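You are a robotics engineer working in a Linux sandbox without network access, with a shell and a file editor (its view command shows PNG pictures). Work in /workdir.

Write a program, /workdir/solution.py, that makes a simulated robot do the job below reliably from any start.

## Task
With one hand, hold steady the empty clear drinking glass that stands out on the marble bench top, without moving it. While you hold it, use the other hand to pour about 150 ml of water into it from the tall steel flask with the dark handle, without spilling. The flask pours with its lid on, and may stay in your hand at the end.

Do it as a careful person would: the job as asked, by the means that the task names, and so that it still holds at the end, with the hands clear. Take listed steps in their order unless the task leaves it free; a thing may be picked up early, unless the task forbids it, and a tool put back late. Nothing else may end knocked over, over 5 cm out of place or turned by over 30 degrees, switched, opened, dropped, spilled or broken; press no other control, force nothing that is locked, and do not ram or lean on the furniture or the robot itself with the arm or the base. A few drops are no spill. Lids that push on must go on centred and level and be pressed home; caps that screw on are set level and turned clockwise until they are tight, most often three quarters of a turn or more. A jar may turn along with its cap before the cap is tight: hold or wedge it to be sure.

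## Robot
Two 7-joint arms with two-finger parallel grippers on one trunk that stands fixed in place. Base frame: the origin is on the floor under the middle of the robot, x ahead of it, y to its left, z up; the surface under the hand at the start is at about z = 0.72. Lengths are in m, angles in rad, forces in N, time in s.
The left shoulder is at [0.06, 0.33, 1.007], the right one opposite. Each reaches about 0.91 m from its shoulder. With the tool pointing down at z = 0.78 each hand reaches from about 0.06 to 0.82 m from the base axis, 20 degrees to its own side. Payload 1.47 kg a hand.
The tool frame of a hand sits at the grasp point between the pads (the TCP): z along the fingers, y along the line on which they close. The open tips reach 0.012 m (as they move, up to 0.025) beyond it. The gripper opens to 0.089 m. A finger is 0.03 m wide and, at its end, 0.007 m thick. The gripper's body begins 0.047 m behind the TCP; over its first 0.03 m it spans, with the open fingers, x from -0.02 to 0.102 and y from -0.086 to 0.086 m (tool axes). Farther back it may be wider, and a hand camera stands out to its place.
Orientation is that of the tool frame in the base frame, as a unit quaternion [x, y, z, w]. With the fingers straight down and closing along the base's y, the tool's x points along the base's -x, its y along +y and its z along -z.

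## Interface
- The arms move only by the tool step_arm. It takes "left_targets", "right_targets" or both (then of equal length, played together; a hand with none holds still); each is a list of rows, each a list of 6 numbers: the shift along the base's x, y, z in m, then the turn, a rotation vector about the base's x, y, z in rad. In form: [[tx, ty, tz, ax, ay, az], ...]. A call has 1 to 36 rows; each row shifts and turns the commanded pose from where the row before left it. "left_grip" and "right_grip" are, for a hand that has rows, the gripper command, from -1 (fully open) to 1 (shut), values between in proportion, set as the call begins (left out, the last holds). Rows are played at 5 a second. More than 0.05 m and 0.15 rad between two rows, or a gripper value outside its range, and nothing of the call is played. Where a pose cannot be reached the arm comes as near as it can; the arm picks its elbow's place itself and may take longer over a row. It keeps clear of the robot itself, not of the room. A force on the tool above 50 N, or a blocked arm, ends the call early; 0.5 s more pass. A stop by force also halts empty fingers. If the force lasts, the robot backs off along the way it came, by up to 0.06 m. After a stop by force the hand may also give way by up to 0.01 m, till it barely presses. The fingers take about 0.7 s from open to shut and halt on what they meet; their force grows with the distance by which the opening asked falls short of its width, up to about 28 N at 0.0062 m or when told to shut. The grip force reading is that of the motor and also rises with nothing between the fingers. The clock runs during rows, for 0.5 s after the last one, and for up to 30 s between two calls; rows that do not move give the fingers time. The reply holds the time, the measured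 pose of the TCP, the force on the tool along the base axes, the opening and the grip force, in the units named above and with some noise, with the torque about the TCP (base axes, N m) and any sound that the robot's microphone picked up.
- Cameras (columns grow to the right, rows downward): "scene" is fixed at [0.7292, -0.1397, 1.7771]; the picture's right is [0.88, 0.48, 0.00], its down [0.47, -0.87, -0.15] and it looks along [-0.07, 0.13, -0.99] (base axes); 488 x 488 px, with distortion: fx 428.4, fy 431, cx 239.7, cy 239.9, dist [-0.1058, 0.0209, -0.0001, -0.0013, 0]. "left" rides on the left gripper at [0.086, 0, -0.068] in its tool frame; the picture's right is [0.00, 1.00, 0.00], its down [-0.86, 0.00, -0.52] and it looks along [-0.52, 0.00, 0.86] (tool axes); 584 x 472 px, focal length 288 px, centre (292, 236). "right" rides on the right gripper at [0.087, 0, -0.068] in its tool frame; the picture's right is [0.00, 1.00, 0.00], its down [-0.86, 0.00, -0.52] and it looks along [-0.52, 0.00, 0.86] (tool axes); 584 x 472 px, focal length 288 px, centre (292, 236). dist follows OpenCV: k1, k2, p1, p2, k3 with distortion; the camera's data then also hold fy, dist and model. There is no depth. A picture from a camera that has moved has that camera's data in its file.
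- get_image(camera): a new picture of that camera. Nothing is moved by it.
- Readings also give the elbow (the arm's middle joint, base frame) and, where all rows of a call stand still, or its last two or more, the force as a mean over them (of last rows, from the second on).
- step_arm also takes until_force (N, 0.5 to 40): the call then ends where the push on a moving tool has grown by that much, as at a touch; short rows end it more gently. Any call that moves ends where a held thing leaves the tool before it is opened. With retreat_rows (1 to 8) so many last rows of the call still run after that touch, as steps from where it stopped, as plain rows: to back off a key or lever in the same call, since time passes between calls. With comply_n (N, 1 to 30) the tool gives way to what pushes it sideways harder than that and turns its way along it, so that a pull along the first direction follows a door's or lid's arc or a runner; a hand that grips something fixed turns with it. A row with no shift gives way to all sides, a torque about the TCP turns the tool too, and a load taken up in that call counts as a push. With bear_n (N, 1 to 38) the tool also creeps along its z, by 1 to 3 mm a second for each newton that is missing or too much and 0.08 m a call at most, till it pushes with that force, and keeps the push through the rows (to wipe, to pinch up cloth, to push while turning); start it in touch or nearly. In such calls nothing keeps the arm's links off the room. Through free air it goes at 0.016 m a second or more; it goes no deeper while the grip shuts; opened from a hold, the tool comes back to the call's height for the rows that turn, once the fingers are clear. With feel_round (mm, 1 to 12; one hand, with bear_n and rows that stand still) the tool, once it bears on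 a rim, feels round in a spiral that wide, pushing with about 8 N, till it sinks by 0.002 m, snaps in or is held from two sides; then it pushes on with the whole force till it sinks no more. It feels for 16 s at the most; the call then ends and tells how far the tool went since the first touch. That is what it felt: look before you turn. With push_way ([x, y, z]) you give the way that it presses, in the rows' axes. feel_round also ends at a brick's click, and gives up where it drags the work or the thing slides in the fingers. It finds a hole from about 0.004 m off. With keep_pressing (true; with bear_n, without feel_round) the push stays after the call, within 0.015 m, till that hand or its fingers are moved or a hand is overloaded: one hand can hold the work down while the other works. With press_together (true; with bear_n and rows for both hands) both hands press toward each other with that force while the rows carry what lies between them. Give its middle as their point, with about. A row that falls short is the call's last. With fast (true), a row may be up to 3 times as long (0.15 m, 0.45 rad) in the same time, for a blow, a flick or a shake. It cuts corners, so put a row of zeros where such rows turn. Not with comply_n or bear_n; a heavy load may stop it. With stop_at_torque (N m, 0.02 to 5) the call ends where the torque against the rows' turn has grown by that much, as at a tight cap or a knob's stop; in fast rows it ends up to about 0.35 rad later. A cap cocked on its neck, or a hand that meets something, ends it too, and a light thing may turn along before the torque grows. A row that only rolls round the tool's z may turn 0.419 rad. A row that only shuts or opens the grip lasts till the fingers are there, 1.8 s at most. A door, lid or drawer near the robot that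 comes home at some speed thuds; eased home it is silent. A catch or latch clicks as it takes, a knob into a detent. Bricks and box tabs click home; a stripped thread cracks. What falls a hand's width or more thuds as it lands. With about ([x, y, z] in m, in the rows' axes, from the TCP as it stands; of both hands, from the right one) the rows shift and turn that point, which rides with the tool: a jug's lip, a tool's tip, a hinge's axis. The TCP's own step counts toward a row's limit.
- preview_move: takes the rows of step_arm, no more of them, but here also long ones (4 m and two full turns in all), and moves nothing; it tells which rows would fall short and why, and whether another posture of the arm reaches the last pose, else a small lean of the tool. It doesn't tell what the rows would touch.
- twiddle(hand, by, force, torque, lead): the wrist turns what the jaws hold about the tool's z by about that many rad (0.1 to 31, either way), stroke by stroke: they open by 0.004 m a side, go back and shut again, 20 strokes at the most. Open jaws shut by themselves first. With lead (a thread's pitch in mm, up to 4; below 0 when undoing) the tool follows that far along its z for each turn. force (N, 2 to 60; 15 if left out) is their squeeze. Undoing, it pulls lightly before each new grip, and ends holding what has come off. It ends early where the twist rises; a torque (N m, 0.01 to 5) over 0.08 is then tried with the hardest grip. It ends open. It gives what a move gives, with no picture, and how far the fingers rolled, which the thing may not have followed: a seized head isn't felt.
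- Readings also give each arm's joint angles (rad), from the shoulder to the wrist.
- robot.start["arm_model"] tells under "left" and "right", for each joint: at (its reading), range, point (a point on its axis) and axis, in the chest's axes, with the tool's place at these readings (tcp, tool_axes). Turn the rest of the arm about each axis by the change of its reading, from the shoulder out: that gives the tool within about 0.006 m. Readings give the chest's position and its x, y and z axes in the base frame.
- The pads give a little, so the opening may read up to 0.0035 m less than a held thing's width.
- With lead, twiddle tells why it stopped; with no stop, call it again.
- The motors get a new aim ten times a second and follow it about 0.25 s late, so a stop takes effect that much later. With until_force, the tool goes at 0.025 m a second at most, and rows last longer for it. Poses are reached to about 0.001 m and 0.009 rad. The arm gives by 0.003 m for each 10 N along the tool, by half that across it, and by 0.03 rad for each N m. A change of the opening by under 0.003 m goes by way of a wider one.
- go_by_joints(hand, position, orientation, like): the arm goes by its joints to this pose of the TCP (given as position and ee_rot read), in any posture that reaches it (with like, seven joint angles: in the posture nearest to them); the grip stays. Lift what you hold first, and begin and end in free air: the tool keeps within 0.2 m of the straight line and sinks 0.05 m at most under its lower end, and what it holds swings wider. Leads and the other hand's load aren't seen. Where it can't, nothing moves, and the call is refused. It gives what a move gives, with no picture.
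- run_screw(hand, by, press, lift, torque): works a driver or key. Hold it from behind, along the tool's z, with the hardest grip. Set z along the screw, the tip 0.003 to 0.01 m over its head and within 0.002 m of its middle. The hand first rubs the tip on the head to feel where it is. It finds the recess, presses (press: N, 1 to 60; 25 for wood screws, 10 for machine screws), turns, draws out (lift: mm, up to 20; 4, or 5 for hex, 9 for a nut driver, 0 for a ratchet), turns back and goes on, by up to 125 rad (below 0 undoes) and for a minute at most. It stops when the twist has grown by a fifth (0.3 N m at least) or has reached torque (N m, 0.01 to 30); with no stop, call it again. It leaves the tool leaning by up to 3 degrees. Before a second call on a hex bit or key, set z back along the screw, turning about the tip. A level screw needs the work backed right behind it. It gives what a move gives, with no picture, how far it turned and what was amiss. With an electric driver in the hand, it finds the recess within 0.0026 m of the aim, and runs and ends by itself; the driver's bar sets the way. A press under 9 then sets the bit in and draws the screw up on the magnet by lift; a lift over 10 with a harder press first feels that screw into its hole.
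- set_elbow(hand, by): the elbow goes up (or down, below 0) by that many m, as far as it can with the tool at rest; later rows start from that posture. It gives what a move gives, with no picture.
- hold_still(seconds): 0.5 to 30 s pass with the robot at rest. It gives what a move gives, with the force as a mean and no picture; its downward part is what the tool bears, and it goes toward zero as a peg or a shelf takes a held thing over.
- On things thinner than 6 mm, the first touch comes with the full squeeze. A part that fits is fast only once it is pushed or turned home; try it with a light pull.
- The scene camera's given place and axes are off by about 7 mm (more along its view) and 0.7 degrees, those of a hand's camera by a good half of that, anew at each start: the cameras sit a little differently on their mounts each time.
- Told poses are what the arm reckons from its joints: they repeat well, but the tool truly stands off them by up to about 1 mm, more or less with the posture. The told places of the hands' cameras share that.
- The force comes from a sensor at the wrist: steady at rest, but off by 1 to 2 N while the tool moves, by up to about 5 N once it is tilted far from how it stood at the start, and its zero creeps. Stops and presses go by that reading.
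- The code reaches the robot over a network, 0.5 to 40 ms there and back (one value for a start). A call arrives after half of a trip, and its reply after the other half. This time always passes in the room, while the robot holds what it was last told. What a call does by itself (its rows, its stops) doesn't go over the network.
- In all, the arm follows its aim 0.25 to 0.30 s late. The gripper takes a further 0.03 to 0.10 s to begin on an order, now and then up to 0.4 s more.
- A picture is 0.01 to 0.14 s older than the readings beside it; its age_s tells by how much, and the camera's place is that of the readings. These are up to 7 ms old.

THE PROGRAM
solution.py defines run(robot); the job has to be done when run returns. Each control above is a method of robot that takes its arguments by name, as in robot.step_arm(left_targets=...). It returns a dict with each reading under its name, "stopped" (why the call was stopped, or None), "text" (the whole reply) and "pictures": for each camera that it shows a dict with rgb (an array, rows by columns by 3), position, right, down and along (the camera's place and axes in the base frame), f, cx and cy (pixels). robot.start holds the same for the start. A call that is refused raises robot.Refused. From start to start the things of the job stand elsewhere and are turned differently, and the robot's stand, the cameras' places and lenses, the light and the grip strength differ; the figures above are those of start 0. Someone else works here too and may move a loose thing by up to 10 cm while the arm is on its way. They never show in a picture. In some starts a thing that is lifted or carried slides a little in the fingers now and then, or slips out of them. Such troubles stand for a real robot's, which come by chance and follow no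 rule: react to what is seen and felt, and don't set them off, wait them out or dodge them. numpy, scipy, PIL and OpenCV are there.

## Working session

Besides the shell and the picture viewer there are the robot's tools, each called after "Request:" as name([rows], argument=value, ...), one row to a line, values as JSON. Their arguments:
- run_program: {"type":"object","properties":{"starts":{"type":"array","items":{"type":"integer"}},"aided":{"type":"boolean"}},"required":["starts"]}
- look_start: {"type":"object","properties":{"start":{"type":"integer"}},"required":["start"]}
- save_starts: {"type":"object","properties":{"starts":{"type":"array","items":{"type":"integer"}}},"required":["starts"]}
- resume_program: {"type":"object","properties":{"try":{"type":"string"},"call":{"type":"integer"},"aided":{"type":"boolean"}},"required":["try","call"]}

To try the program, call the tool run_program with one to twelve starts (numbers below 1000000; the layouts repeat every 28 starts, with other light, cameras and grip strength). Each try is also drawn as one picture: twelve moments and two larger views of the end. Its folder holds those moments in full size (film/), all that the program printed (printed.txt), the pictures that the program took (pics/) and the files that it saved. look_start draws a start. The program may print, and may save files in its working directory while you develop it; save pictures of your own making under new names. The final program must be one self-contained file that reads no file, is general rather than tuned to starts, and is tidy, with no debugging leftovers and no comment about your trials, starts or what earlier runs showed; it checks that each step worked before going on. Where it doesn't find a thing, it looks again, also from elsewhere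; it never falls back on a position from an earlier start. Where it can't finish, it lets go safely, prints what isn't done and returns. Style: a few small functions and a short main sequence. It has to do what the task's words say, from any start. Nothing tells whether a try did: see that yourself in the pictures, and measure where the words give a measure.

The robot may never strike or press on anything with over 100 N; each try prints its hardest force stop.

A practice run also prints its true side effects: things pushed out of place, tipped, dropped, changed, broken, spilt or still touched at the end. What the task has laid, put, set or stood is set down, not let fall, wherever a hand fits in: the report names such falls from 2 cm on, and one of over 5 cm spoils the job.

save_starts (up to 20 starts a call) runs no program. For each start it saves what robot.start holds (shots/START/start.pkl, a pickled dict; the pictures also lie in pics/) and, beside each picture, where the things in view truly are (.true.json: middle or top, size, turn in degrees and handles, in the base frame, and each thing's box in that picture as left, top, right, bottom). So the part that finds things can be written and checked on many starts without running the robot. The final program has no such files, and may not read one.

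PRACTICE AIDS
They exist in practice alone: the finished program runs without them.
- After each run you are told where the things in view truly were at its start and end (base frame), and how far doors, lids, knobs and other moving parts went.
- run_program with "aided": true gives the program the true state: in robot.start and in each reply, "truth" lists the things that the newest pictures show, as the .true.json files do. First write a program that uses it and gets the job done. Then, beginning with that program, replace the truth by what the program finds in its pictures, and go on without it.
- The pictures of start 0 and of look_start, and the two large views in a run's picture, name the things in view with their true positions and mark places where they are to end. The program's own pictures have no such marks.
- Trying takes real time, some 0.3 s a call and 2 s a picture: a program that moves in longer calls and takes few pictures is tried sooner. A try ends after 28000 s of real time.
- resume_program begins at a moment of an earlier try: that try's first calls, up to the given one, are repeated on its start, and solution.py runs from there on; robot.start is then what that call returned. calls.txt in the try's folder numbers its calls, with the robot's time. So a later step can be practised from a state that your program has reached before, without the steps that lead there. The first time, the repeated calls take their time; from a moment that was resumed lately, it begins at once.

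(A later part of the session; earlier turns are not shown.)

```bash
cd /workdir/dev && cat mk.sh && wc -l p*.py dbg.py && cat p1_geom.py p2_plan.py
```

```text
cat p1_geom.py p2_plan.py p4_see.py p3_hand.py p5_job.py > lib.py
case "$1" in
 dev) cat lib.py dbg.py $2 > ../solution.py;;
 final) cp lib.py ../solution.py;;
esac
  312 p1_geom.py
  190 p2_plan.py
  118 p3_hand.py
  203 p4_see.py
  331 p5_job.py
   22 prep.py
   61 dbg.py
 1237 total
"""Hold the drinking glass with the left hand and pour 150 ml into it from the flask with the right.

The flask is held by the outer bar of its handle, one finger through the loop, so that a roll of the
wrist pours. Where the handle can't be taken that way, the flask is first turned and set down again.
The amount is read from the water level in the left hand's camera.
"""
from collections import namedtuple
from itertools import repeat

import cv2
import numpy as np
from scipy import ndimage
from scipy.spatial.transform import Rotation

DEG = np.pi / 180
UP = np.array([0.0, 0.0, 1.0])
BENCH_Z, TRAY_Z = 0.72, 0.724

# The flask in its own frame: origin under its axis, x toward the handle.
BODY_RADIUS, LID_RADIUS, LID_TOP = 0.056, 0.058, 0.3115
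BAR_X, BAR_THICKNESS = 0.1005, 0.010
SPOUT = np.array([-0.074, 0.0, 0.29])
FLASK_BALLS = np.array([[0, 0, z, 0.062] for z in np.linspace(0.04, 0.28, 6)]
                       + [[0.088, 0, z, 0.026] for z in (0.16, 0.21, 0.265)] + [[-0.06, 0, 0.28, 0.02]])

# The glass in its own frame: origin under its axis.
GLASS_HEIGHT, GLASS_FLOOR, GLASS_WALL, RIM_RADIUS, FOOT_RADIUS = 0.132, 0.012, 0.002, 0.0355, 0.028
GLASS_BALLS = np.array([[0, 0, z, 0.042] for z in (0.03, 0.07, 0.11)])

# Boxes (low corner, high corner) that the arms keep out of, wide enough for any stand of the robot.
ROOM = np.array([
    [[0.18, -2.0, 0.0], [2.0, 0.5, BENCH_Z + 0.005]],  # bench
    [[1.01, -2.0, 0.0], [2.0, 2.0, 3.0]],  # wall
    [[0.44, 0.365, 0.0], [2.0, 2.0, 1.04]],  # dressing table
    [[0.55, 0.5, 0.0], [2.0, 2.0, 3.0]],  # things on it
    [[0.70, -2.0, 0.0], [2.0, -0.51, 0.97]],  # television stand
    [[0.60, -2.0, 0.0], [2.0, -0.60, 0.97]],
    [[0.75, -2.0, 0.0], [2.0, -0.70, 3.0]],  # television
    [[0.40, -2.0, 0.0], [2.0, -0.75, 0.85]],  # cup
    [[-1.0, -0.04, 0.0], [-0.07, 0.04, 3.0]],  # the robot's mast
    [[-1.0, -0.6, 0.0], [0.2, 0.6, 0.75]],  # the robot's plate
])


class Trouble(Exception):
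    """A step did not work."""


# ---------------------------------------------------------------- geometry

def unit(v):
    return np.asarray(v, float) / np.linalg.norm(v, axis=-1, keepdims=True)


def heading(angle):
    return np.array([np.cos(angle), np.sin(angle), 0.0])


def turn(vector):
    return Rotation.from_rotvec(vector).as_matrix()


def rotvec(R):
    return Rotation.from_matrix(R).as_rotvec()


def frame(R, p):
    T = np.eye(4)
    T[:3, :3], T[:3, 3] = R, p
    return T


def standing(x, y, yaw=0.0, z=BENCH_Z):
    return frame(turn(UP * yaw), [x, y, z])


def yaw_of(T):
    return np.arctan2(-T[0, 1], T[1, 1])


def tilt_of(flask):
    return np.arctan2(flask[2, 0], flask[2, 2])


def wrapped(angle):
    return (angle + np.pi) % (2 * np.pi) - np.pi


def placed(T, points):
    return np.asarray(points) @ T[:3, :3].T + T[:3, 3]


def placed_balls(T, balls):
    return np.column_stack([placed(T, balls[:, :3]), balls[:, 3]])


def shifted(T, shift):
    return frame(T[:3, :3], T[:3, 3] + shift)


def backed(T, distance):
    return shifted(T, -distance * T[:3, 2])


def tipped(flask, angle, about):
    """The flask tipped toward its spout round one of its own points."""
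    R = turn([0, -angle, 0])
    return flask @ frame(R, about - R @ about)


def tool_axes(yaw, pitch, camera_up=True):
    z = heading(yaw) * np.cos(pitch) - UP * np.sin(pitch)
    x = (heading(yaw) * np.sin(pitch) + UP * np.cos(pitch)) * (1 if camera_up else -1)
    return np.column_stack([x, np.cross(z, x), z])


def difference(A, B):
    """Shift and rotation vector that take pose A to pose B."""
    return B[:3, 3] - A[:3, 3], rotvec(B[:3, :3] @ A[:3, :3].T)


def near(A, B, distance, angle):
    shift, twist = difference(A, B)
    return np.linalg.norm(shift) < distance and np.linalg.norm(twist) < angle


def densify(poses, step=0.04, angle=0.15):
    dense = [poses[0]]
    for A, B in zip(poses, poses[1:]):
        shift, twist = difference(A, B)
        n = int(max(np.linalg.norm(shift) / step, np.linalg.norm(twist) / angle)) + 1
        dense += [frame(turn(twist * k / n) @ A[:3, :3], A[:3, 3] + shift * k / n) for k in range(1, n + 1)]
    return dense


def ball_gap(balls, others):
    """Least clearance between each set of balls (..., n, 4) and the other balls (m, 4)."""
    if not len(others):
        return np.full(balls.shape[:-2], np.inf)
    apart = np.linalg.norm(balls[..., None, :3] - others[:, :3], axis=-1)
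    return (apart - others[:, 3] - balls[..., None, 3]).min((-2, -1))


def box_gap(balls, boxes):
    centres = balls[..., None, :3]
    outside = np.maximum(boxes[:, 0] - centres, centres - boxes[:, 1]).clip(0)
    return (np.linalg.norm(outside, axis=-1) - balls[..., None, 3]).min((-2, -1))


# ---------------------------------------------------------------- arm model

# Ways along a chain of poses: first and last postures, and the ease (0 to 1) of each, which is the
# least of its margins from joint stops, singularities and obstacles.
Ways = namedtuple("Ways", "first last ease")
GOOD_EASE = 0.7


class Arm:
    """Kinematics and clearance of one arm, for many postures (rows of Q) at once."""

    LINKS = 12  # the first balls cover the arm, the rest the gripper
    TOOL_BALLS = np.array([
        [0, 0, -0.247, 0.052], [0, 0, -0.2, 0.045], [0, 0, -0.155, 0.047], [-0.01, 0, -0.105, 0.05],
        [0, 0.03, -0.07, 0.03], [0, -0.03, -0.07, 0.03], [0.09, 0, -0.081, 0.022],
        [0, 0.068, -0.062, 0.02], [0, -0.068, -0.062, 0.02], [0, 0.05, -0.005, 0.02], [0, -0.05, -0.005, 0.02]])

    def __init__(self, start, hand):
        model = start["arm_model"][hand]
        chest = frame(np.array(start["chest axes"]).T, start["chest position"])
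        self.name = hand
        self.zero, self.posture = np.array(model["at"]), np.array(start[f"{hand}_joint angles"])
        self.chance = np.random.default_rng(0)
        self.missed = []  # postures that the arm would not take
        self.low, self.high = np.array(model["range"]).T
        self.points = placed(chest, model["point"])
        self.axes = unit(model["axis"]) @ chest[:3, :3].T
        self.skews = np.array([np.cross(np.eye(3), axis) for axis in self.axes])
        self.tcp = placed(chest, model["tcp"])
        self.tool = turn(rotvec(chest[:3, :3] @ np.array(model["tool_axes"]).T))
        self.column = np.array([[*(self.points[0] - drop * UP), 0.075] for drop in (0, 0.1, 0.2)])

    def forward(self, Q):
        """Place and axes of the tool, and a point and the direction of each joint's axis."""
        R, t = np.tile(np.eye(3), (len(Q), 1, 1)), np.zeros((len(Q), 3))
        points, axes = np.empty((len(Q), 7, 3)), np.empty((len(Q), 7, 3))
        for i, K in enumerate(self.skews):
            points[:, i], axes[:, i] = R @ self.points[i] + t, R @ self.axes[i]
            angle = (Q[:, i] - self.zero[i])[:, None, None]
            R = R @ (np.eye(3) + np.sin(angle) * K + (1 - np.cos(angle)) * (K @ K))
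            t = points[:, i] - R @ self.points[i]
        return R @ self.tcp + t, R @ self.tool, points, axes

    def solve(self, Q, T, rounds):
        """Least-motion steps toward pose T: postures, which of them got there, their distance from a singularity."""
        for k in range(rounds + 1):
            p, R, points, axes = self.forward(Q)
            twist = 0.5 * np.cross(R.transpose(0, 2, 1), T[:3, :3].T).sum(1)
            miss = np.hstack([T[:3, 3] - p, 0.3 * twist])
            J = np.concatenate([np.cross(axes, p[:, None] - points), 0.3 * axes], 2)
            JJ = J.transpose(0, 2, 1) @ J
            if k < rounds:
                dq = (J @ np.linalg.solve(JJ + 3e-4 * np.eye(6), miss[..., None]))[..., 0]
                Q = np.clip(Q + dq / np.maximum(1, np.abs(dq).max(1, keepdims=True) / 0.4), self.low, self.high)
        reached = (np.linalg.norm(miss, axis=1) < 0.002) & (np.einsum("nij,ij->n", R, T[:3, :3]) > 2.9)
        return Q, reached, np.sqrt(np.abs(np.linalg.eigvalsh(JJ)[:, 0]))

    def ways_at(self, T):
        """Ways that begin at pose T, in distinct postures."""
        seeds = self.chance.uniform(np.maximum(self.low, -2.8), np.minimum(self.high, 2.8), (300, 7))
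        Q, reached, _ = self.solve(np.vstack([self.posture, seeds]), T, 30)
        for missed in self.missed:
            reached &= np.abs(Q - missed).max(1) > 0.4
        Q = Q[reached]
        Q = Q[np.unique(np.round(Q / 0.25), axis=0, return_index=True)[1]]
        return Ways(Q, Q, np.ones(len(Q)))

    def way_on(self):
        """The way that begins in the arm's present posture."""
        return Ways(self.posture[None], self.posture[None], np.ones(1))

    def balls(self, Q):
        p, R, points, axes = self.forward(Q)
        shoulder, upper, elbow, wrist = (points[:, i] for i in (1, 2, 3, 4))
        length = ((elbow - wrist) * axes[:, 4]).sum(1, keepdims=True)
        forearm, bulge, neck = length * axes[:, 4], np.sign(length) * axes[:, 3], np.sign(length) * axes[:, 5]
        links = [((shoulder + upper) / 2, 0.06), (upper, 0.06), (elbow - 0.045 * bulge, 0.06), (elbow + 0.05 * bulge, 0.06),
                 (wrist + 0.9 * forearm + 0.04 * bulge, 0.055), (wrist + 0.7 * forearm + 0.015 * bulge, 0.055),
                 (wrist + 0.52 * forearm, 0.05), (wrist + 0.28 * forearm + 0.06 * neck, 0.045),
                 (wrist + 0.055 * neck, 0.05), (wrist - 0.035 * neck, 0.05)]
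        centres = np.concatenate([np.stack([centre for centre, _ in links], 1),
                                  p[:, None] + self.TOOL_BALLS[:, :3] @ R.transpose(0, 2, 1)], 1)
        radii = np.r_[[radius for _, radius in links], self.TOOL_BALLS[:, 3]]
        return np.concatenate([centres, np.broadcast_to(radii[:, None], (len(Q), len(radii), 1))], 2)

    def berth(self, Q):
        """The arm's balls with the room that the robot keeps between its two arms."""
        balls = self.balls(Q)
        balls[:, :self.LINKS, 3] += 0.02
        return balls

    def gap(self, Q, things, handled=()):
        """Clearance from the room, the arm's own body and things; only the gripper may come near what is handled."""
        balls = self.balls(Q)
        hand, upper = balls[:, self.LINKS:, None], balls[:, None, :5]
        folded = (np.linalg.norm(hand[..., :3] - upper[..., :3], axis=3) - hand[..., 3] - upper[..., 3]).min((1, 2))
        return np.minimum.reduce([box_gap(balls, ROOM), ball_gap(balls[:, 6:], self.column), folded,
                                  ball_gap(balls, things), ball_gap(balls[:, :self.LINKS], handled)])

    def follow(self, ways, poses, things, handled, ease=1.0):
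        """Those of the ways that can go on along the poses; `handled` has the balls of the handled thing at each."""
        first, Q, ease = ways.first, ways.last, np.minimum(ways.ease, ease)
        for T, balls in zip(poses, handled):
            if not len(Q):
                break
            Q, reached, agility = self.solve(Q, T, 3)
            stops = np.minimum(Q - self.low, self.high - Q).min(1)
            ease = np.minimum.reduce([ease, stops / 0.4, agility / 0.06, self.gap(Q, things, balls) / 0.03])
            keep = reached & (ease > 0)
            first, Q, ease = first[keep], Q[keep], ease[keep]
        return Ways(first, Q, ease)

    def handiest(self, Q, ease):
        """Index of a posture that is easy and not far from the present one."""
        return np.argmax(np.minimum(ease, GOOD_EASE) - 0.04 * np.linalg.norm(Q - self.posture, axis=1))

    def route(self, goal, things):
        """Closely spaced postures on a clear way to the goal, or None; two random trees grow till they meet."""
        ends = np.array([self.posture, goal])
        need, floor = min(0.04, *self.gap(ends, things)) - 0.004, self.forward(ends)[0][:, 2].min() - 0.1

        def line(a, b):
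            return np.linspace(a, b, int(np.abs(b - a).max() / 0.05) + 2)

        def clear_part(a, b):
            Q = line(a, b)
            return Q[np.logical_and.accumulate((self.gap(Q, things) > need) & (self.forward(Q)[0][:, 2] > floor))]

        def grow(tree, toward):
            branch = min(tree, key=lambda branch: np.linalg.norm(branch[-1] - toward))
            tree.append(branch + [clear_part(branch[-1], toward)[-1]])
            return tree[-1]

        trees, sample = [[[self.posture]], [[goal]]], goal
        for k in range(600):
            grown = grow(trees[k % 2], sample)
            met = grow(trees[1 - k % 2], grown[-1])
            if np.allclose(grown[-1], met[-1]):
                corners = (grown + met[::-1])[::-1 if k % 2 else 1]
                break
            sample = self.chance.normal(self.posture + self.chance.random() * (goal - self.posture), 0.3 + 0.003 * k)
            sample = sample.clip(self.low + 0.2, self.high - 0.2)
        else:
            return None
        Q = np.vstack([line(a, b) for a, b in zip(corners, corners[1:])])
        for _ in range(2):
            lines = []
            while len(Q) > 1:
                end = next((k for k in range(len(Q) - 1, 1, -3) if np.allclose(clear_part(Q[0], Q[k])[-1], Q[k])), 1)
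                lines, Q = lines + [line(Q[0], Q[end])], Q[end:]
            Q = np.vstack(lines)[::-1]
        return Q

    def plain_stretch(self, route):
        """How far the route runs straight in the joints with the tool close to a straight line."""
        places = self.forward(route)[0]
        for end in range(2, len(route)):
            parts = np.linspace(0, 1, end + 1)[:, None]
            if (np.abs(route[0] + parts * (route[end] - route[0]) - route[:end + 1]).max() > 0.06
                    or np.linalg.norm(places[0] + parts * (places[end] - places[0]) - places[:end + 1], axis=1).max() > 0.1
                    or places[:end, 2].min() < min(places[0, 2], places[end, 2]) - 0.02):
                return end - 1
        return len(route) - 1


# ---------------------------------------------------------------- planning

FRONT_EDGE, MIDDLE = np.array([-0.052, 0.0, 0.0]), np.array([0.0, 0.0, 0.15])
CARRY_TILT = 20 * DEG  # tipped this far, the flask hangs firmly in the fingers
FIRST_TILT, LAST_TILT = 55 * DEG, 92 * DEG  # the range of tilts with the spout over the glass
TRAVEL_Z = 1.14  # joint moves begin and end this high, over everything on the bench
TRAY_MIDDLE, TRAY_HALF = np.array([0.011, 0.007]), np.array([0.16, 0.125])  # the tray, reckoned from the glass on it
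HANDY_YAW, HANDY_SPOT = -105 * DEG, np.array([0.58, -0.26])  # round here the flask is easy to fetch

Station = namedtuple("Station", "ease grasp posture balls way")  # the left hand's hold, and the heading of the spout
Fetch = namedtuple("Fetch", "ease hand grasp posture station")
Shift = namedtuple("Shift", "ease hand grasp posture target sweep")


def handle_grasp(side, height, pitch=0.0):
    """The tool in the flask's frame, coming from one side with a finger through the loop."""
    return backed(frame(tool_axes(side * 90 * DEG, pitch), [BAR_X, 0, height]), 0.013 + 0.02 * pitch)


def glass_grasp(yaw):
    """The tool in the glass's frame; its camera hangs below it and sees the water from the side."""
    return backed(frame(tool_axes(yaw, 25 * DEG, camera_up=False), [0, 0, 0.093]), 0.010)


POUR_GRASP = handle_grasp(1, 0.198)
TURN_GRASPS = [(hand, handle_grasp(side, 0.225, pitch * DEG)) for pitch in (0, 15)
               for hand, side in (("right", -1), ("right", 1), ("left", -1), ("left", 1))]


def approach(pose):
    """The way to a grasp: high up, a far look, a near look, the grasp itself."""
    far = shifted(backed(pose, 0.14), 0.06 * UP)
    return [shifted(far, (TRAVEL_Z - far[2, 3]) * UP), far, backed(pose, 0.075), pose]


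def lifting(flask):
    """Poses of the flask as it is leant on its front edge and then raised."""
    leaning = tipped(flask, CARRY_TILT / 2, FRONT_EDGE)
    return densify([flask, leaning], angle=0.09) + [shifted(tipped(leaning, CARRY_TILT / 2, MIDDLE), 0.06 * UP)]


def landing(flask):
    """Poses of the flask as it is lowered onto its front edge and then stood up."""
    leaning = [tipped(flask, part * CARRY_TILT, FRONT_EDGE) for part in np.linspace(1, 0, 5)]
    return [shifted(leaning[0], 0.06 * UP)] + leaning


def pouring(glass, way, tilt):
    """Pose of the flask with its spout just over the glass and pointing along the heading `way`."""
    R = turn(UP * (way + np.pi)) @ turn([0, -tilt, 0])
    height = GLASS_HEIGHT + 0.021 + 0.1 * max(0, 72 * DEG - tilt)
    return frame(R, glass[:3, 3] + height * UP - 0.009 * heading(way) - R @ SPOUT)


def waiting(glass, way):
    """Pose of the flask beside the glass, before and after pouring."""
    return shifted(pouring(glass, way, 40 * DEG), 0.05 * UP - 0.11 * heading(way))


def tipping(glass, way):
    return [waiting(glass, way), pouring(glass, way, FIRST_TILT), pouring(glass, way, LAST_TILT)]


def swung(A, B, sweep=None):
    """Poses of the flask from A to B, turning by `sweep` about the vertical and never leaning sideways."""
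    sweep = wrapped(yaw_of(B) - yaw_of(A)) if sweep is None else sweep
    tilt = tilt_of(B) - tilt_of(A)
    a, b = placed(A, MIDDLE), placed(B, MIDDLE)
    poses = []
    for part in np.linspace(0, 1, int(max(np.linalg.norm(b - a) / 0.05, abs(sweep) / 0.17, abs(tilt) / 0.17)) + 2):
        R = turn(UP * sweep * part) @ A[:3, :3] @ turn([0, -tilt * part, 0])
        poses.append(frame(R, a + (b - a) * part - R @ MIDDLE))
    return poses


def carry(arm, ways, flasks, grasp, things, ease=1.0):
    """Arm.follow for a hand that takes the flask through these poses."""
    if not len(ways.ease):
        return ways
    balls = np.array([placed_balls(flask, FLASK_BALLS) for flask in flasks])
    stretch = max(np.linalg.norm((placed(flask, MIDDLE) - arm.points[0])[:2]) for flask in flasks)
    ease = min(ease, ball_gap(balls, things).min() / 0.02, max(0.2, (0.9 - stretch) / 0.05))
    return arm.follow(ways, [flask @ grasp for flask in flasks], things, balls, ease)


def reach(arm, ways, poses, things, handled):
    """Arm.follow for an empty hand near a thing that stands still."""
    return arm.follow(ways, densify(poses, step=0.06), things, repeat(handled))


def best_of(plans, enough=GOOD_EASE):
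    """The first plan that is easy enough, else the easiest, else None."""
    best = None
    for plan in plans:
        if best is None or plan.ease > best.ease:
            best = plan
            if best.ease >= enough:
                break
    return best


def plan_hold(left, glass, grasp, things=(), ways=None):
    """Ways from high above the glass to the grasp on it."""
    poses = approach(glass @ grasp)
    return reach(left, ways or left.ways_at(poses[0]), poses, things, placed_balls(glass, GLASS_BALLS))


def plan_stations(left, glass):
    """Stations at the glass, in the order of preference."""
    holds, stations = {yaw: plan_hold(left, glass, glass_grasp(yaw * DEG)) for yaw in range(-60, 16, 15)}, []
    for way, yaw in ((90, -15), (105, -15), (75, -30), (90, -30), (105, 0), (90, 0), (75, -15), (120, 0),
                     (60, -45), (105, 15), (75, -45), (60, -30), (120, 15), (45, -60)):
        ways = holds[yaw]
        if len(ways.ease):
            balls = left.berth(ways.last)
            elbow_out = balls[:, 2:6, 1].mean(1)
            k = left.handiest(ways.first, ways.ease.clip(0, GOOD_EASE) + 1.5 * (elbow_out - elbow_out.max()))
            stations.append(Station(ways.ease[k], glass_grasp(yaw * DEG), ways.first[k], balls[k], way * DEG))
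    return sorted(stations, key=lambda station: -min(station.ease, GOOD_EASE))


def plan_pickup(arm, flask, grasp, things, ways=None):
    """Ways from high above the handle to the lifted flask."""
    poses = approach(flask @ grasp)
    ways = reach(arm, ways or arm.ways_at(poses[0]), poses, things, placed_balls(flask, FLASK_BALLS))
    return carry(arm, ways, lifting(flask), grasp, things)


def plan_pours(right, ways, flask, grasp, glass, stations, things):
    """Plans for taking the lifted flask to each station and tipping it there."""
    for station in stations if len(ways.ease) else ():
        beside = carry(right, ways, swung(flask, waiting(glass, station.way)), grasp, things)
        poured = carry(right, beside, densify(tipping(glass, station.way)), grasp, station.balls, station.ease)
        if len(poured.ease):
            k = right.handiest(poured.first, poured.ease)
            yield Fetch(poured.ease[k], "right", grasp, poured.first[k], station)


def plan_fetch(right, flask, glass, stations, things, ways=None):
    ways = plan_pickup(right, flask, POUR_GRASP, things, ways)
    return best_of(plan_pours(right, ways, lifting(flask)[-1], POUR_GRASP, glass, stations, things))


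def free_places(flask, tray):
    """Poses in which the flask could be stood on the bench, clear of the tray; the nearest first."""
    spots = [(x, y) for x in (0.42, 0.5, 0.58, 0.66, 0.74) for y in (-0.12, -0.2, -0.28, -0.36, -0.44)
             if np.linalg.norm((np.abs((x, y) - tray) - TRAY_HALF).clip(0)) > BODY_RADIUS + 0.025]
    places = [standing(x, y, yaw * DEG) for x, y in spots for yaw in range(-180, 180, 15)]
    return sorted(places, key=lambda place: abs(wrapped(yaw_of(place) - yaw_of(flask)))
                  + 2 * np.linalg.norm(place[:3, 3] - flask[:3, 3]))


def plan_landings(arm, ways, flask, grasp, target, things):
    """Plans for standing the lifted flask at the target and leaving it."""
    sinking, least = landing(target), wrapped(yaw_of(target) - yaw_of(flask))
    for sweep in (least, least - np.copysign(2 * np.pi, least)):
        if abs(sweep) < 220 * DEG:
            landed = carry(arm, ways, swung(flask, sinking[0], sweep) + sinking[1:], grasp, things)
            gone = reach(arm, landed, approach(target @ grasp)[::-1], things, placed_balls(target, FLASK_BALLS))
            if len(gone.ease):
                k = arm.handiest(gone.first, gone.ease)
                yield Shift(gone.ease[k], arm.name, grasp, gone.first[k], target, sweep)


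def plan_shift(arms, flask, glass, stations, things, tray):
    """A shift after which the right hand can fetch the flask, or failing that one that helps toward it."""
    pickups = [(arms[hand], grasp, plan_pickup(arms[hand], flask, grasp, things[hand])) for hand, grasp in TURN_GRASPS]

    def shift_to(target):
        return best_of(shift for arm, grasp, ways in pickups if len(ways.ease)
                       for shift in plan_landings(arm, ways, lifting(flask)[-1], grasp, target, things[arm.name]))

    def with_fetch(shifts):
        best = 0
        for shift in filter(None, shifts):
            fetch = shift.ease > best and plan_fetch(arms["right"], shift.target, glass, stations[:8], things["right"])
            if fetch:
                best = max(best, min(shift.ease, fetch.ease))
                yield shift._replace(ease=min(shift.ease, fetch.ease) + 0.15)

    def away(pose):
        return abs(wrapped(yaw_of(pose) - HANDY_YAW)) + 4 * np.linalg.norm(pose[:2, 3] - HANDY_SPOT)

    places = free_places(flask, tray)
    handy = [place for place in places if abs(wrapped(yaw_of(place) - HANDY_YAW)) < 95 * DEG]
    better = sorted((place for place in places if away(place) < away(flask) - 0.3), key=away)
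    return (best_of(with_fetch(map(shift_to, handy)))
            or next((shift for shift in map(shift_to, better) if shift and shift.ease > 0.15), None))
```

```bash
cd /workdir/dev && cat p3_hand.py p5_job.py
```

```text
# ---------------------------------------------------------------- the robot

FULL_OPENING = 0.089
PARKED = {"left": np.array([0.0, -0.45, -0.5, 2.03, -0.21, 1.52, -2.37]),
          "right": np.array([0.2, -0.6, -0.5, 2.05, -0.26, 1.58, -2.37])}
LOOKOUT = {"left": frame(tool_axes(-20 * DEG, 30 * DEG), [0.38, 0.15, 1.27]),
           "right": frame(tool_axes(20 * DEG, 30 * DEG), [0.38, -0.25, 1.27])}


class Rig:
    """The robot, its newest readings and its two hands."""

    def __init__(self, robot):
        self.robot, self.readings = robot, robot.start
        self.hands = {name: Hand(self, name) for name in ("left", "right")}
        self.left, self.right = self.hands.values()
        self.arms = {name: hand.arm for name, hand in self.hands.items()}

    def call(self, control, **arguments):
        """Use a control; True unless it was stopped early."""
        try:
            self.readings = getattr(self.robot, control)(**arguments)
        except self.robot.Refused as refusal:
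            raise Trouble(f"{control} was refused: {refusal}") from None
        for hand in self.hands.values():
            hand.arm.posture = hand.reading("joint angles")
        return not self.readings["stopped"]

    def view(self, camera):
        picture = self.robot.get_image(camera=camera)["pictures"][camera]
        return View(picture, self.hands[camera].correction) if camera in self.hands else View(picture)

    def other(self, hand):
        return self.left if hand is self.right else self.right


class Hand:
    def __init__(self, rig, name):
        self.rig, self.name, self.arm = rig, name, Arm(rig.readings, name)
        self.aim, self.parked_balls = self.pose(), self.arm.berth(PARKED[name][None])[0]
        self.correction = camera_correction(rig.readings["pictures"][name], self.aim)

    def reading(self, key):
        return np.array(self.rig.readings[f"{self.name}_{key}"])

    def pose(self):
        return frame(Rotation.from_quat(self.reading("ee_rot")).as_matrix(), self.reading("position"))

    def balls(self):
        return self.arm.berth(self.arm.posture[None])[0]

    def grams(self):
        """What the hand bears, after a short rest."""
        self.rig.call("hold_still", seconds=1.0)
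        return -self.reading("mean force")[2] / 0.00981

    def rows(self, poses):
        return {f"{self.name}_targets": [np.concatenate(difference(A, B)).tolist() for A, B in zip([self.aim, *poses], poses)]}

    def can_follow(self, poses):
        return "fall short" not in self.rig.robot.preview_move(**self.rows(poses))["text"]

    def move(self, poses, step=0.02, angle=0.08, **options):
        """Take the tool through the poses; False if it was stopped on the way or fell short."""
        poses = densify([self.aim, *poses], step, angle)
        for first in range(1, len(poses), 36):
            part = poses[first:first + 36]
            free = self.rig.call("step_arm", **self.rows(part), **options)
            on_aim = free and "out of reach" not in self.rig.readings["text"] and near(self.pose(), part[-1], 0.015, 0.1)
            self.aim = part[-1] if on_aim else self.pose()
            if not (free and near(self.aim, part[-1], 0.005, 0.03)):
                return False
        return True

    def open_to(self, opening):
        """Set the fingers; the width at which they come to rest."""
        grip = 1 - 2 * opening / FULL_OPENING
        self.rig.call("step_arm", **{f"{self.name}_targets": [[0] * 6] * 3, f"{self.name}_grip": grip})
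        return self.reading("width")

    def leave(self, opening):
        """Let go of a standing thing and go back the way that leads to it."""
        if self.open_to(opening) < opening - 0.004 or not self.move(approach(self.aim)[-2::-1]):
            raise Trouble(f"the {self.name} hand did not come clear")

    def travel(self, goal, things):
        """Bring the empty hand toward a posture by its joints, well round the things; False if the tool doesn't get there."""
        things, part, arrived = np.vstack([things + (0, 0, 0, 0.05), self.rig.other(self).balls()]), 1.0, False
        for _ in range(12):
            route = None if arrived else self.arm.route(goal, things)
            if route is None:
                break
            leg = route[max(1, int(part * self.arm.plain_stretch(route)))]
            places, axes = self.arm.forward(leg[None])[:2]
            try:
                free = self.rig.call("go_by_joints", hand=self.name, position=places[0].tolist(), like=leg.tolist(),
                                     orientation=Rotation.from_matrix(axes[0]).as_quat().tolist())
            except Trouble:
                part = self.arm.chance.uniform(0.2, 0.7)
                continue
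            self.aim, part, arrived = frame(axes[0], places[0]) if free else self.pose(), 1.0, np.allclose(leg, goal)
            if not free:
                raise Trouble(f"the {self.name} arm met something")
        if np.abs(self.arm.posture - goal).max() > 0.25:
            self.arm.missed.append(goal)
        return arrived

    def park(self, things):
        parked = self.arm.forward(PARKED[self.name][None])[0][0]
        if np.linalg.norm(self.pose()[:3, 3] - parked) > 0.05:
            self.travel(PARKED[self.name], things)

    def look_out(self, things):
        """Hold the camera high over the bench; False if it doesn't get there."""
        ways = self.arm.follow(self.arm.ways_at(LOOKOUT[self.name]), [LOOKOUT[self.name]], things, [()])
        return len(ways.ease) and self.travel(ways.first[self.arm.handiest(ways.first, ways.ease)], things)


# ---------------------------------------------------------------- the job

WANTED, TOO_LITTLE = 150, 130  # ml
HANDLE_OPENING, GLASS_SQUEEZE = 0.034, 0.0623
MOST_SLIDE = 0.018  # held higher up than this, the tipped flask prises the fingers open
READY_TILT = 72 * DEG  # no water comes yet
ATTEMPTS = 6

# Balls that cover the flask wherever it may stand.
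ANYWHERE = np.array([[x, y, 0.9, 0.09] for x in np.arange(0.5, 0.95, 0.1) for y in np.arange(-0.45, 0.3, 0.1)])


class Thing:
    """The flask or the glass: how it is told in pictures, and where it was last seen."""

    SPANS = (0.045, 0.04, 0.018, 0.008)  # how far off it may be at each stop of the approach

    def __init__(self, name, shape, search, outline, turning, least_matches):
        self.name, self.shape, self.search, self.outline = name, shape, search, outline
        self.turning, self.least_matches = turning, least_matches
        self.pose, self.lost = None, True

    def balls(self):
        return self.shape[:0] if self.pose is None else placed_balls(self.pose, self.shape)

    def spot(self, view, within):
        """Search the whole bench; True if the thing is there, no farther than `within` from its last place."""
        pose, match = self.search(view)
        found = match > 0.8 and (self.pose is None or near(pose, self.pose, within, np.inf))
        if found:
            self.pose, self.lost = pose, False
        return found

    def confirm(self, view, stop):
        """Measure the thing from a stop of the approach; False if it isn't where it should be."""
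        span = self.SPANS[stop]
        pose, match = locate(view, self.outline, self.pose, [span, span, 0.002, 0, 0, self.turning * span], np.array([0.05, 0, 0]))
        self.lost = match < self.least_matches[stop]
        if not self.lost:
            self.pose = standing(*pose[:2, 3], yaw_of(pose), self.pose[2, 3])
        return not self.lost


class Hold:
    """The flask in a hand."""

    def __init__(self, hand, flask, grasp):
        self.hand, self.flask, self.home = hand, flask, flask.pose
        self.taken = self.grasp = grasp

    def move(self, flasks, **options):
        arrived = self.hand.move([flask @ self.grasp for flask in flasks], **options)
        self.flask.pose = self.hand.aim @ np.linalg.inv(self.grasp)
        return arrived

    def carry(self, flasks, **options):
        if not self.move(flasks, **options):
            raise Trouble("the flask was held up on its way")

    def measure(self):
        """Allow for a slide of the flask in the fingers; False after a long slide or with a loose grip."""
        slide, match = slide_of(self.hand.rig.view(self.hand.name), self.hand.pose(), self.taken)
        if abs(self.taken[2, 3] + slide - self.grasp[2, 3]) > 0.004:
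            self.grasp = shifted(self.taken, slide * UP)
            self.flask.pose = self.hand.aim @ np.linalg.inv(self.grasp)
        return slide < MOST_SLIDE and match > 0.55 and abs(self.hand.reading("width") - BAR_THICKNESS) < 0.003

    def check(self):
        if not self.measure():
            raise Trouble("the flask has slipped in the fingers")


class Job(Rig):
    """The robot with what it knows and holds."""

    def __init__(self, robot):
        super().__init__(robot)
        self.flask = Thing("flask", FLASK_BALLS, search_flask, flask_outline, 7, (0.8, 0.8, 0.8, 0.7))
        self.glass = Thing("glass", GLASS_BALLS, search_glass, glass_outline, 0, (None, 0.72, 0.55, 0.45))
        self.tray, self.hold, self.steadying, self.poured = None, None, False, 0.0

    def things(self):
        return np.vstack([self.flask.balls(), self.glass.balls()])

    def obstacles(self, hand, handled):
        """The other arm and the other thing."""
        return np.vstack([self.other(hand).balls(), (self.glass if handled is self.flask else self.flask).balls()])

    def survey(self, thing, camera="scene", within=np.inf):
        """Search a new picture for the thing, leaving out what the arms and the flask show."""
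        view = self.view(camera)
        for arm in self.arms.values():
            view.ignore(arm.balls(arm.posture[None])[0])
        if thing is self.glass:
            view.ignore(self.flask.balls())
        return thing.spot(view, within)


def find(job, thing):
    """Look for a lost thing from above with the empty hands out of the way, then with their cameras."""
    if not thing.lost:
        return
    hands = [hand for hand in job.hands.values() if not (job.hold and job.hold.hand is hand)]
    things = np.vstack([job.things(), ANYWHERE])
    for hand in hands:
        hand.park(things)
    if not (job.survey(thing) or any(hand.look_out(things) and job.survey(thing, hand.name) for hand in hands)):
        raise Trouble(f"the {thing.name} is not to be seen")


def close_in(job, hand, thing, grasp):
    """Go from high above a thing to the grasp, measuring it at each stop; if that fails, back out and return False."""
    stops = []
    for stop in (1, 2, 3):
        stops.append(hand.aim)
        poses = approach(thing.pose @ grasp)[stop:]
        if not len(reach(hand.arm, hand.arm.way_on(), [hand.aim, *poses], job.obstacles(hand, thing), thing.balls()).ease):
            break
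        thing.lost = not hand.move(poses[:1], step=0.01, until_force=4)
        if thing.lost or not thing.confirm(job.view(hand.name), stop):
            break
    else:
        return True
    if not hand.move(stops[::-1]):
        raise Trouble(f"the {hand.name} hand did not come clear")
    return False


def choose_plan(job, stations):
    """A fetch if it is easy enough, else the easier of a fetch and a shift."""
    flask, glass = job.flask.pose, job.glass.pose
    things = {name: np.vstack([job.glass.balls(), job.other(hand).parked_balls]) for name, hand in job.hands.items()}
    fetch = plan_fetch(job.right.arm, flask, glass, stations, things["right"])
    shift = None if fetch and fetch.ease > 0.3 else plan_shift(job.arms, flask, glass, stations, things, job.tray)
    if not (fetch or shift):
        raise Trouble("the flask's handle is out of reach")
    return shift if shift and (not fetch or shift.ease > fetch.ease + 0.25) else fetch


def holds_up(onward, plan):
    """Whether a plan, made anew from the posture that the arm has taken, is not much harder than it was."""
    return onward is not None and onward.ease > 0.35 * min(plan.ease, GOOD_EASE)


def plan_onward(job, plan, stations):
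    arm, flask, things = job.arms[plan.hand], job.flask.pose, job.obstacles(job.hands[plan.hand], job.flask)
    if isinstance(plan, Fetch):
        return plan_fetch(arm, flask, job.glass.pose, stations, things, arm.way_on())
    ways = plan_pickup(arm, flask, plan.grasp, things, arm.way_on())
    return best_of(plan_landings(arm, ways, lifting(flask)[-1], plan.grasp, plan.target, things))


def take_flask(job, hand, grasp):
    """Take the flask by its handle and lift it; False if it wasn't there."""
    hand.open_to(HANDLE_OPENING)
    if not close_in(job, hand, job.flask, grasp):
        return False
    if abs(hand.open_to(0) - BAR_THICKNESS) > 0.003:
        job.flask.lost = True
        hand.leave(HANDLE_OPENING)
        return False
    job.hold = Hold(hand, job.flask, grasp)
    job.hold.move(lifting(job.flask.pose), step=0.01, angle=0.04)
    return True


def stand_flask(job, plan):
    """Take the flask to the plan's target, lower it till it touches, stand it up and leave it."""
    hold, (above, touching, *rising) = job.hold, landing(plan.target)
    hold.measure()
    hold.carry(swung(job.flask.pose, above, plan.sweep))
    hold.measure()
    if hold.move([shifted(touching, 0.02 * UP), shifted(touching, -0.04 * UP)], step=0.004, until_force=4):
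        raise Trouble("the flask did not touch the bench")
    drop = job.flask.pose[2, 3] - touching[2, 3]
    hold.move([shifted(pose, drop * UP) for pose in rising], step=0.01, angle=0.04)
    job.hold, job.flask.pose = None, plan.target
    hold.hand.leave(HANDLE_OPENING)


def fetch_flask(job):
    """Get the flask into the right hand, ready to pour; where its handle is badly placed, stand it anew first."""
    for _ in range(2 * ATTEMPTS):
        find(job, job.flask)
        find(job, job.glass)
        if job.tray is None:
            job.tray = job.glass.pose[:2, 3] + TRAY_MIDDLE
        stations = plan_stations(job.left.arm, job.glass.pose)
        plan = choose_plan(job, stations)
        hand = job.hands[plan.hand]
        job.other(hand).park(job.things())
        if hand.travel(plan.posture, job.things()) and job.flask.confirm(job.view(hand.name), 0):
            onward = plan_onward(job, plan, stations)
            if holds_up(onward, plan) and take_flask(job, hand, plan.grasp):
                if isinstance(plan, Fetch):
                    return job.hold.check()
                stand_flask(job, onward)
    raise Trouble("the flask could not be fetched")


def pours_from_here(job, stations):
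    arm = job.right.arm
    return plan_pours(arm, arm.way_on(), job.flask.pose, job.hold.grasp, job.glass.pose, stations, job.obstacles(job.right, job.flask))


def reach_glass(job, plan):
    """Bring the open left hand round the glass; False if it doesn't get there or would be in the flask's way."""
    left, station = job.left, plan.station
    left.open_to(FULL_OPENING)
    if not left.travel(station.posture, job.things()):
        return False
    ways = plan_hold(left.arm, job.glass.pose, station.grasp, job.flask.balls(), left.arm.way_on())
    stations = [station._replace(ease=ease, balls=balls) for ease, balls in zip(ways.ease, left.arm.berth(ways.last))]
    return holds_up(best_of(pours_from_here(job, stations)), plan) and close_in(job, left, job.glass, station.grasp)


def free_way(job, station):
    """A heading for the spout in which the flask can be tipped beside the left arm as it stands, or None."""
    stations = [station._replace(ease=1, balls=job.left.balls(), way=station.way + change * DEG) for change in (0, 15, -15, 30, -30)]
    for plan in sorted(pours_from_here(job, stations), key=lambda plan: -min(plan.ease, 0.4)):
        if job.right.can_follow([flask @ job.hold.grasp for flask in tipping(job.glass.pose, plan.station.way)]):
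            return plan.station.way
    job.left.arm.missed.append(station.posture)
    return None


def release_glass(job):
    job.steadying = False
    job.left.leave(FULL_OPENING)


def hold_glass(job):
    """Bring the flask beside the glass and take hold of the glass; returns the heading in which to pour."""
    glass = job.glass
    job.survey(glass, within=0.15)
    for _ in range(ATTEMPTS):
        find(job, glass)
        plan = best_of(pours_from_here(job, plan_stations(job.left.arm, glass.pose)))
        if not plan:
            break
        job.hold.carry(swung(job.flask.pose, waiting(glass.pose, plan.station.way)))
        job.hold.check()
        if reach_glass(job, plan):
            job.steadying = True
            glass.lost = job.left.open_to(GLASS_SQUEEZE) < GLASS_SQUEEZE + 0.002
            way = free_way(job, plan.station) if not glass.lost and glass.confirm(job.view("left"), 3) else None
            if way is not None:
                return way
            release_glass(job)
    raise Trouble("the glass could not be held")


def trickle(job, tip):
    """Tip the flask on by ever smaller steps, each when the level has come to rest, till the glass has enough."""
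    gauge, totals = Gauge(job.view("left"), job.glass.pose, job.poured), [job.right.grams() + job.poured]

    def measure():
        """Take the level that is seen, unless the flask's weight belies it; returns how much has come."""
        before, grams, seen = job.poured, job.right.grams(), gauge.millilitres(job.view("left"))
        weighed = np.median(totals) - grams
        job.poured = seen if abs(seen - weighed) < 65 else max(0, weighed)
        totals.append(grams + job.poured)
        return job.poured - before

    tilt, flowing = READY_TILT, False
    while job.poured < WANTED - 3 and tilt < LAST_TILT:
        job.hold.check()
        if not flowing:
            tilt += np.clip((WANTED + 5 - job.poured) / 70, 0.2, 1.5) * DEG
            tip(tilt)
        flowing = measure() > 5
    tip(READY_TILT)
    measure()
    if job.poured < TOO_LITTLE:
        raise Trouble("too little water came")


def pour(job, way):
    """Bring the spout over the glass, pour, and take the flask back."""
    def tip(tilt):
        job.hold.carry([pouring(job.glass.pose, way, tilt)], step=0.01, angle=0.04)

    job.hold.carry(swung(job.flask.pose, waiting(job.glass.pose, way)))
    try:
        for tilt in (FIRST_TILT, READY_TILT):
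            job.hold.check()
            tip(tilt)
        trickle(job, tip)
    finally:
        back = [pouring(job.glass.pose, way, tilt) for tilt in (READY_TILT, FIRST_TILT) if tilt < tilt_of(job.flask.pose)]
        job.hold.move(back + [waiting(job.glass.pose, way)], step=0.01, angle=0.05)


def let_go(job):
    """Leave the glass, and stand the flask where it was taken from or else on a free place."""
    if job.steadying:
        release_glass(job)
    hold = job.hold
    if hold and hold.hand.reading("width") < BAR_THICKNESS / 2:
        job.hold, job.flask.lost = None, True
        hold.hand.leave(HANDLE_OPENING)
    elif hold:
        arm, flask, things = hold.hand.arm, job.flask.pose, job.obstacles(hold.hand, job.flask)
        plan = best_of((plan for target in [hold.home, *free_places(hold.home, job.tray)]
                        for plan in plan_landings(arm, arm.way_on(), flask, hold.grasp, target, things)), enough=0.3)
        if not plan:
            raise Trouble("there is no place for the flask, which stays in the hand")
        stand_flask(job, plan)


def attempt(step, job):
    try:
        step(job)
    except Trouble as trouble:
        print(f"Trouble: {trouble}.")


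def fill_glass(job):
    fetch_flask(job)
    pour(job, hold_glass(job))


def run(robot):
    job = Job(robot)
    for _ in range(ATTEMPTS):
        if job.poured < TOO_LITTLE and not job.hold:
            attempt(fill_glass, job)
        attempt(let_go, job)
    print(f"{'Done' if job.poured >= TOO_LITTLE else 'Not done'}: the glass holds about {job.poured:.0f} ml.")
```

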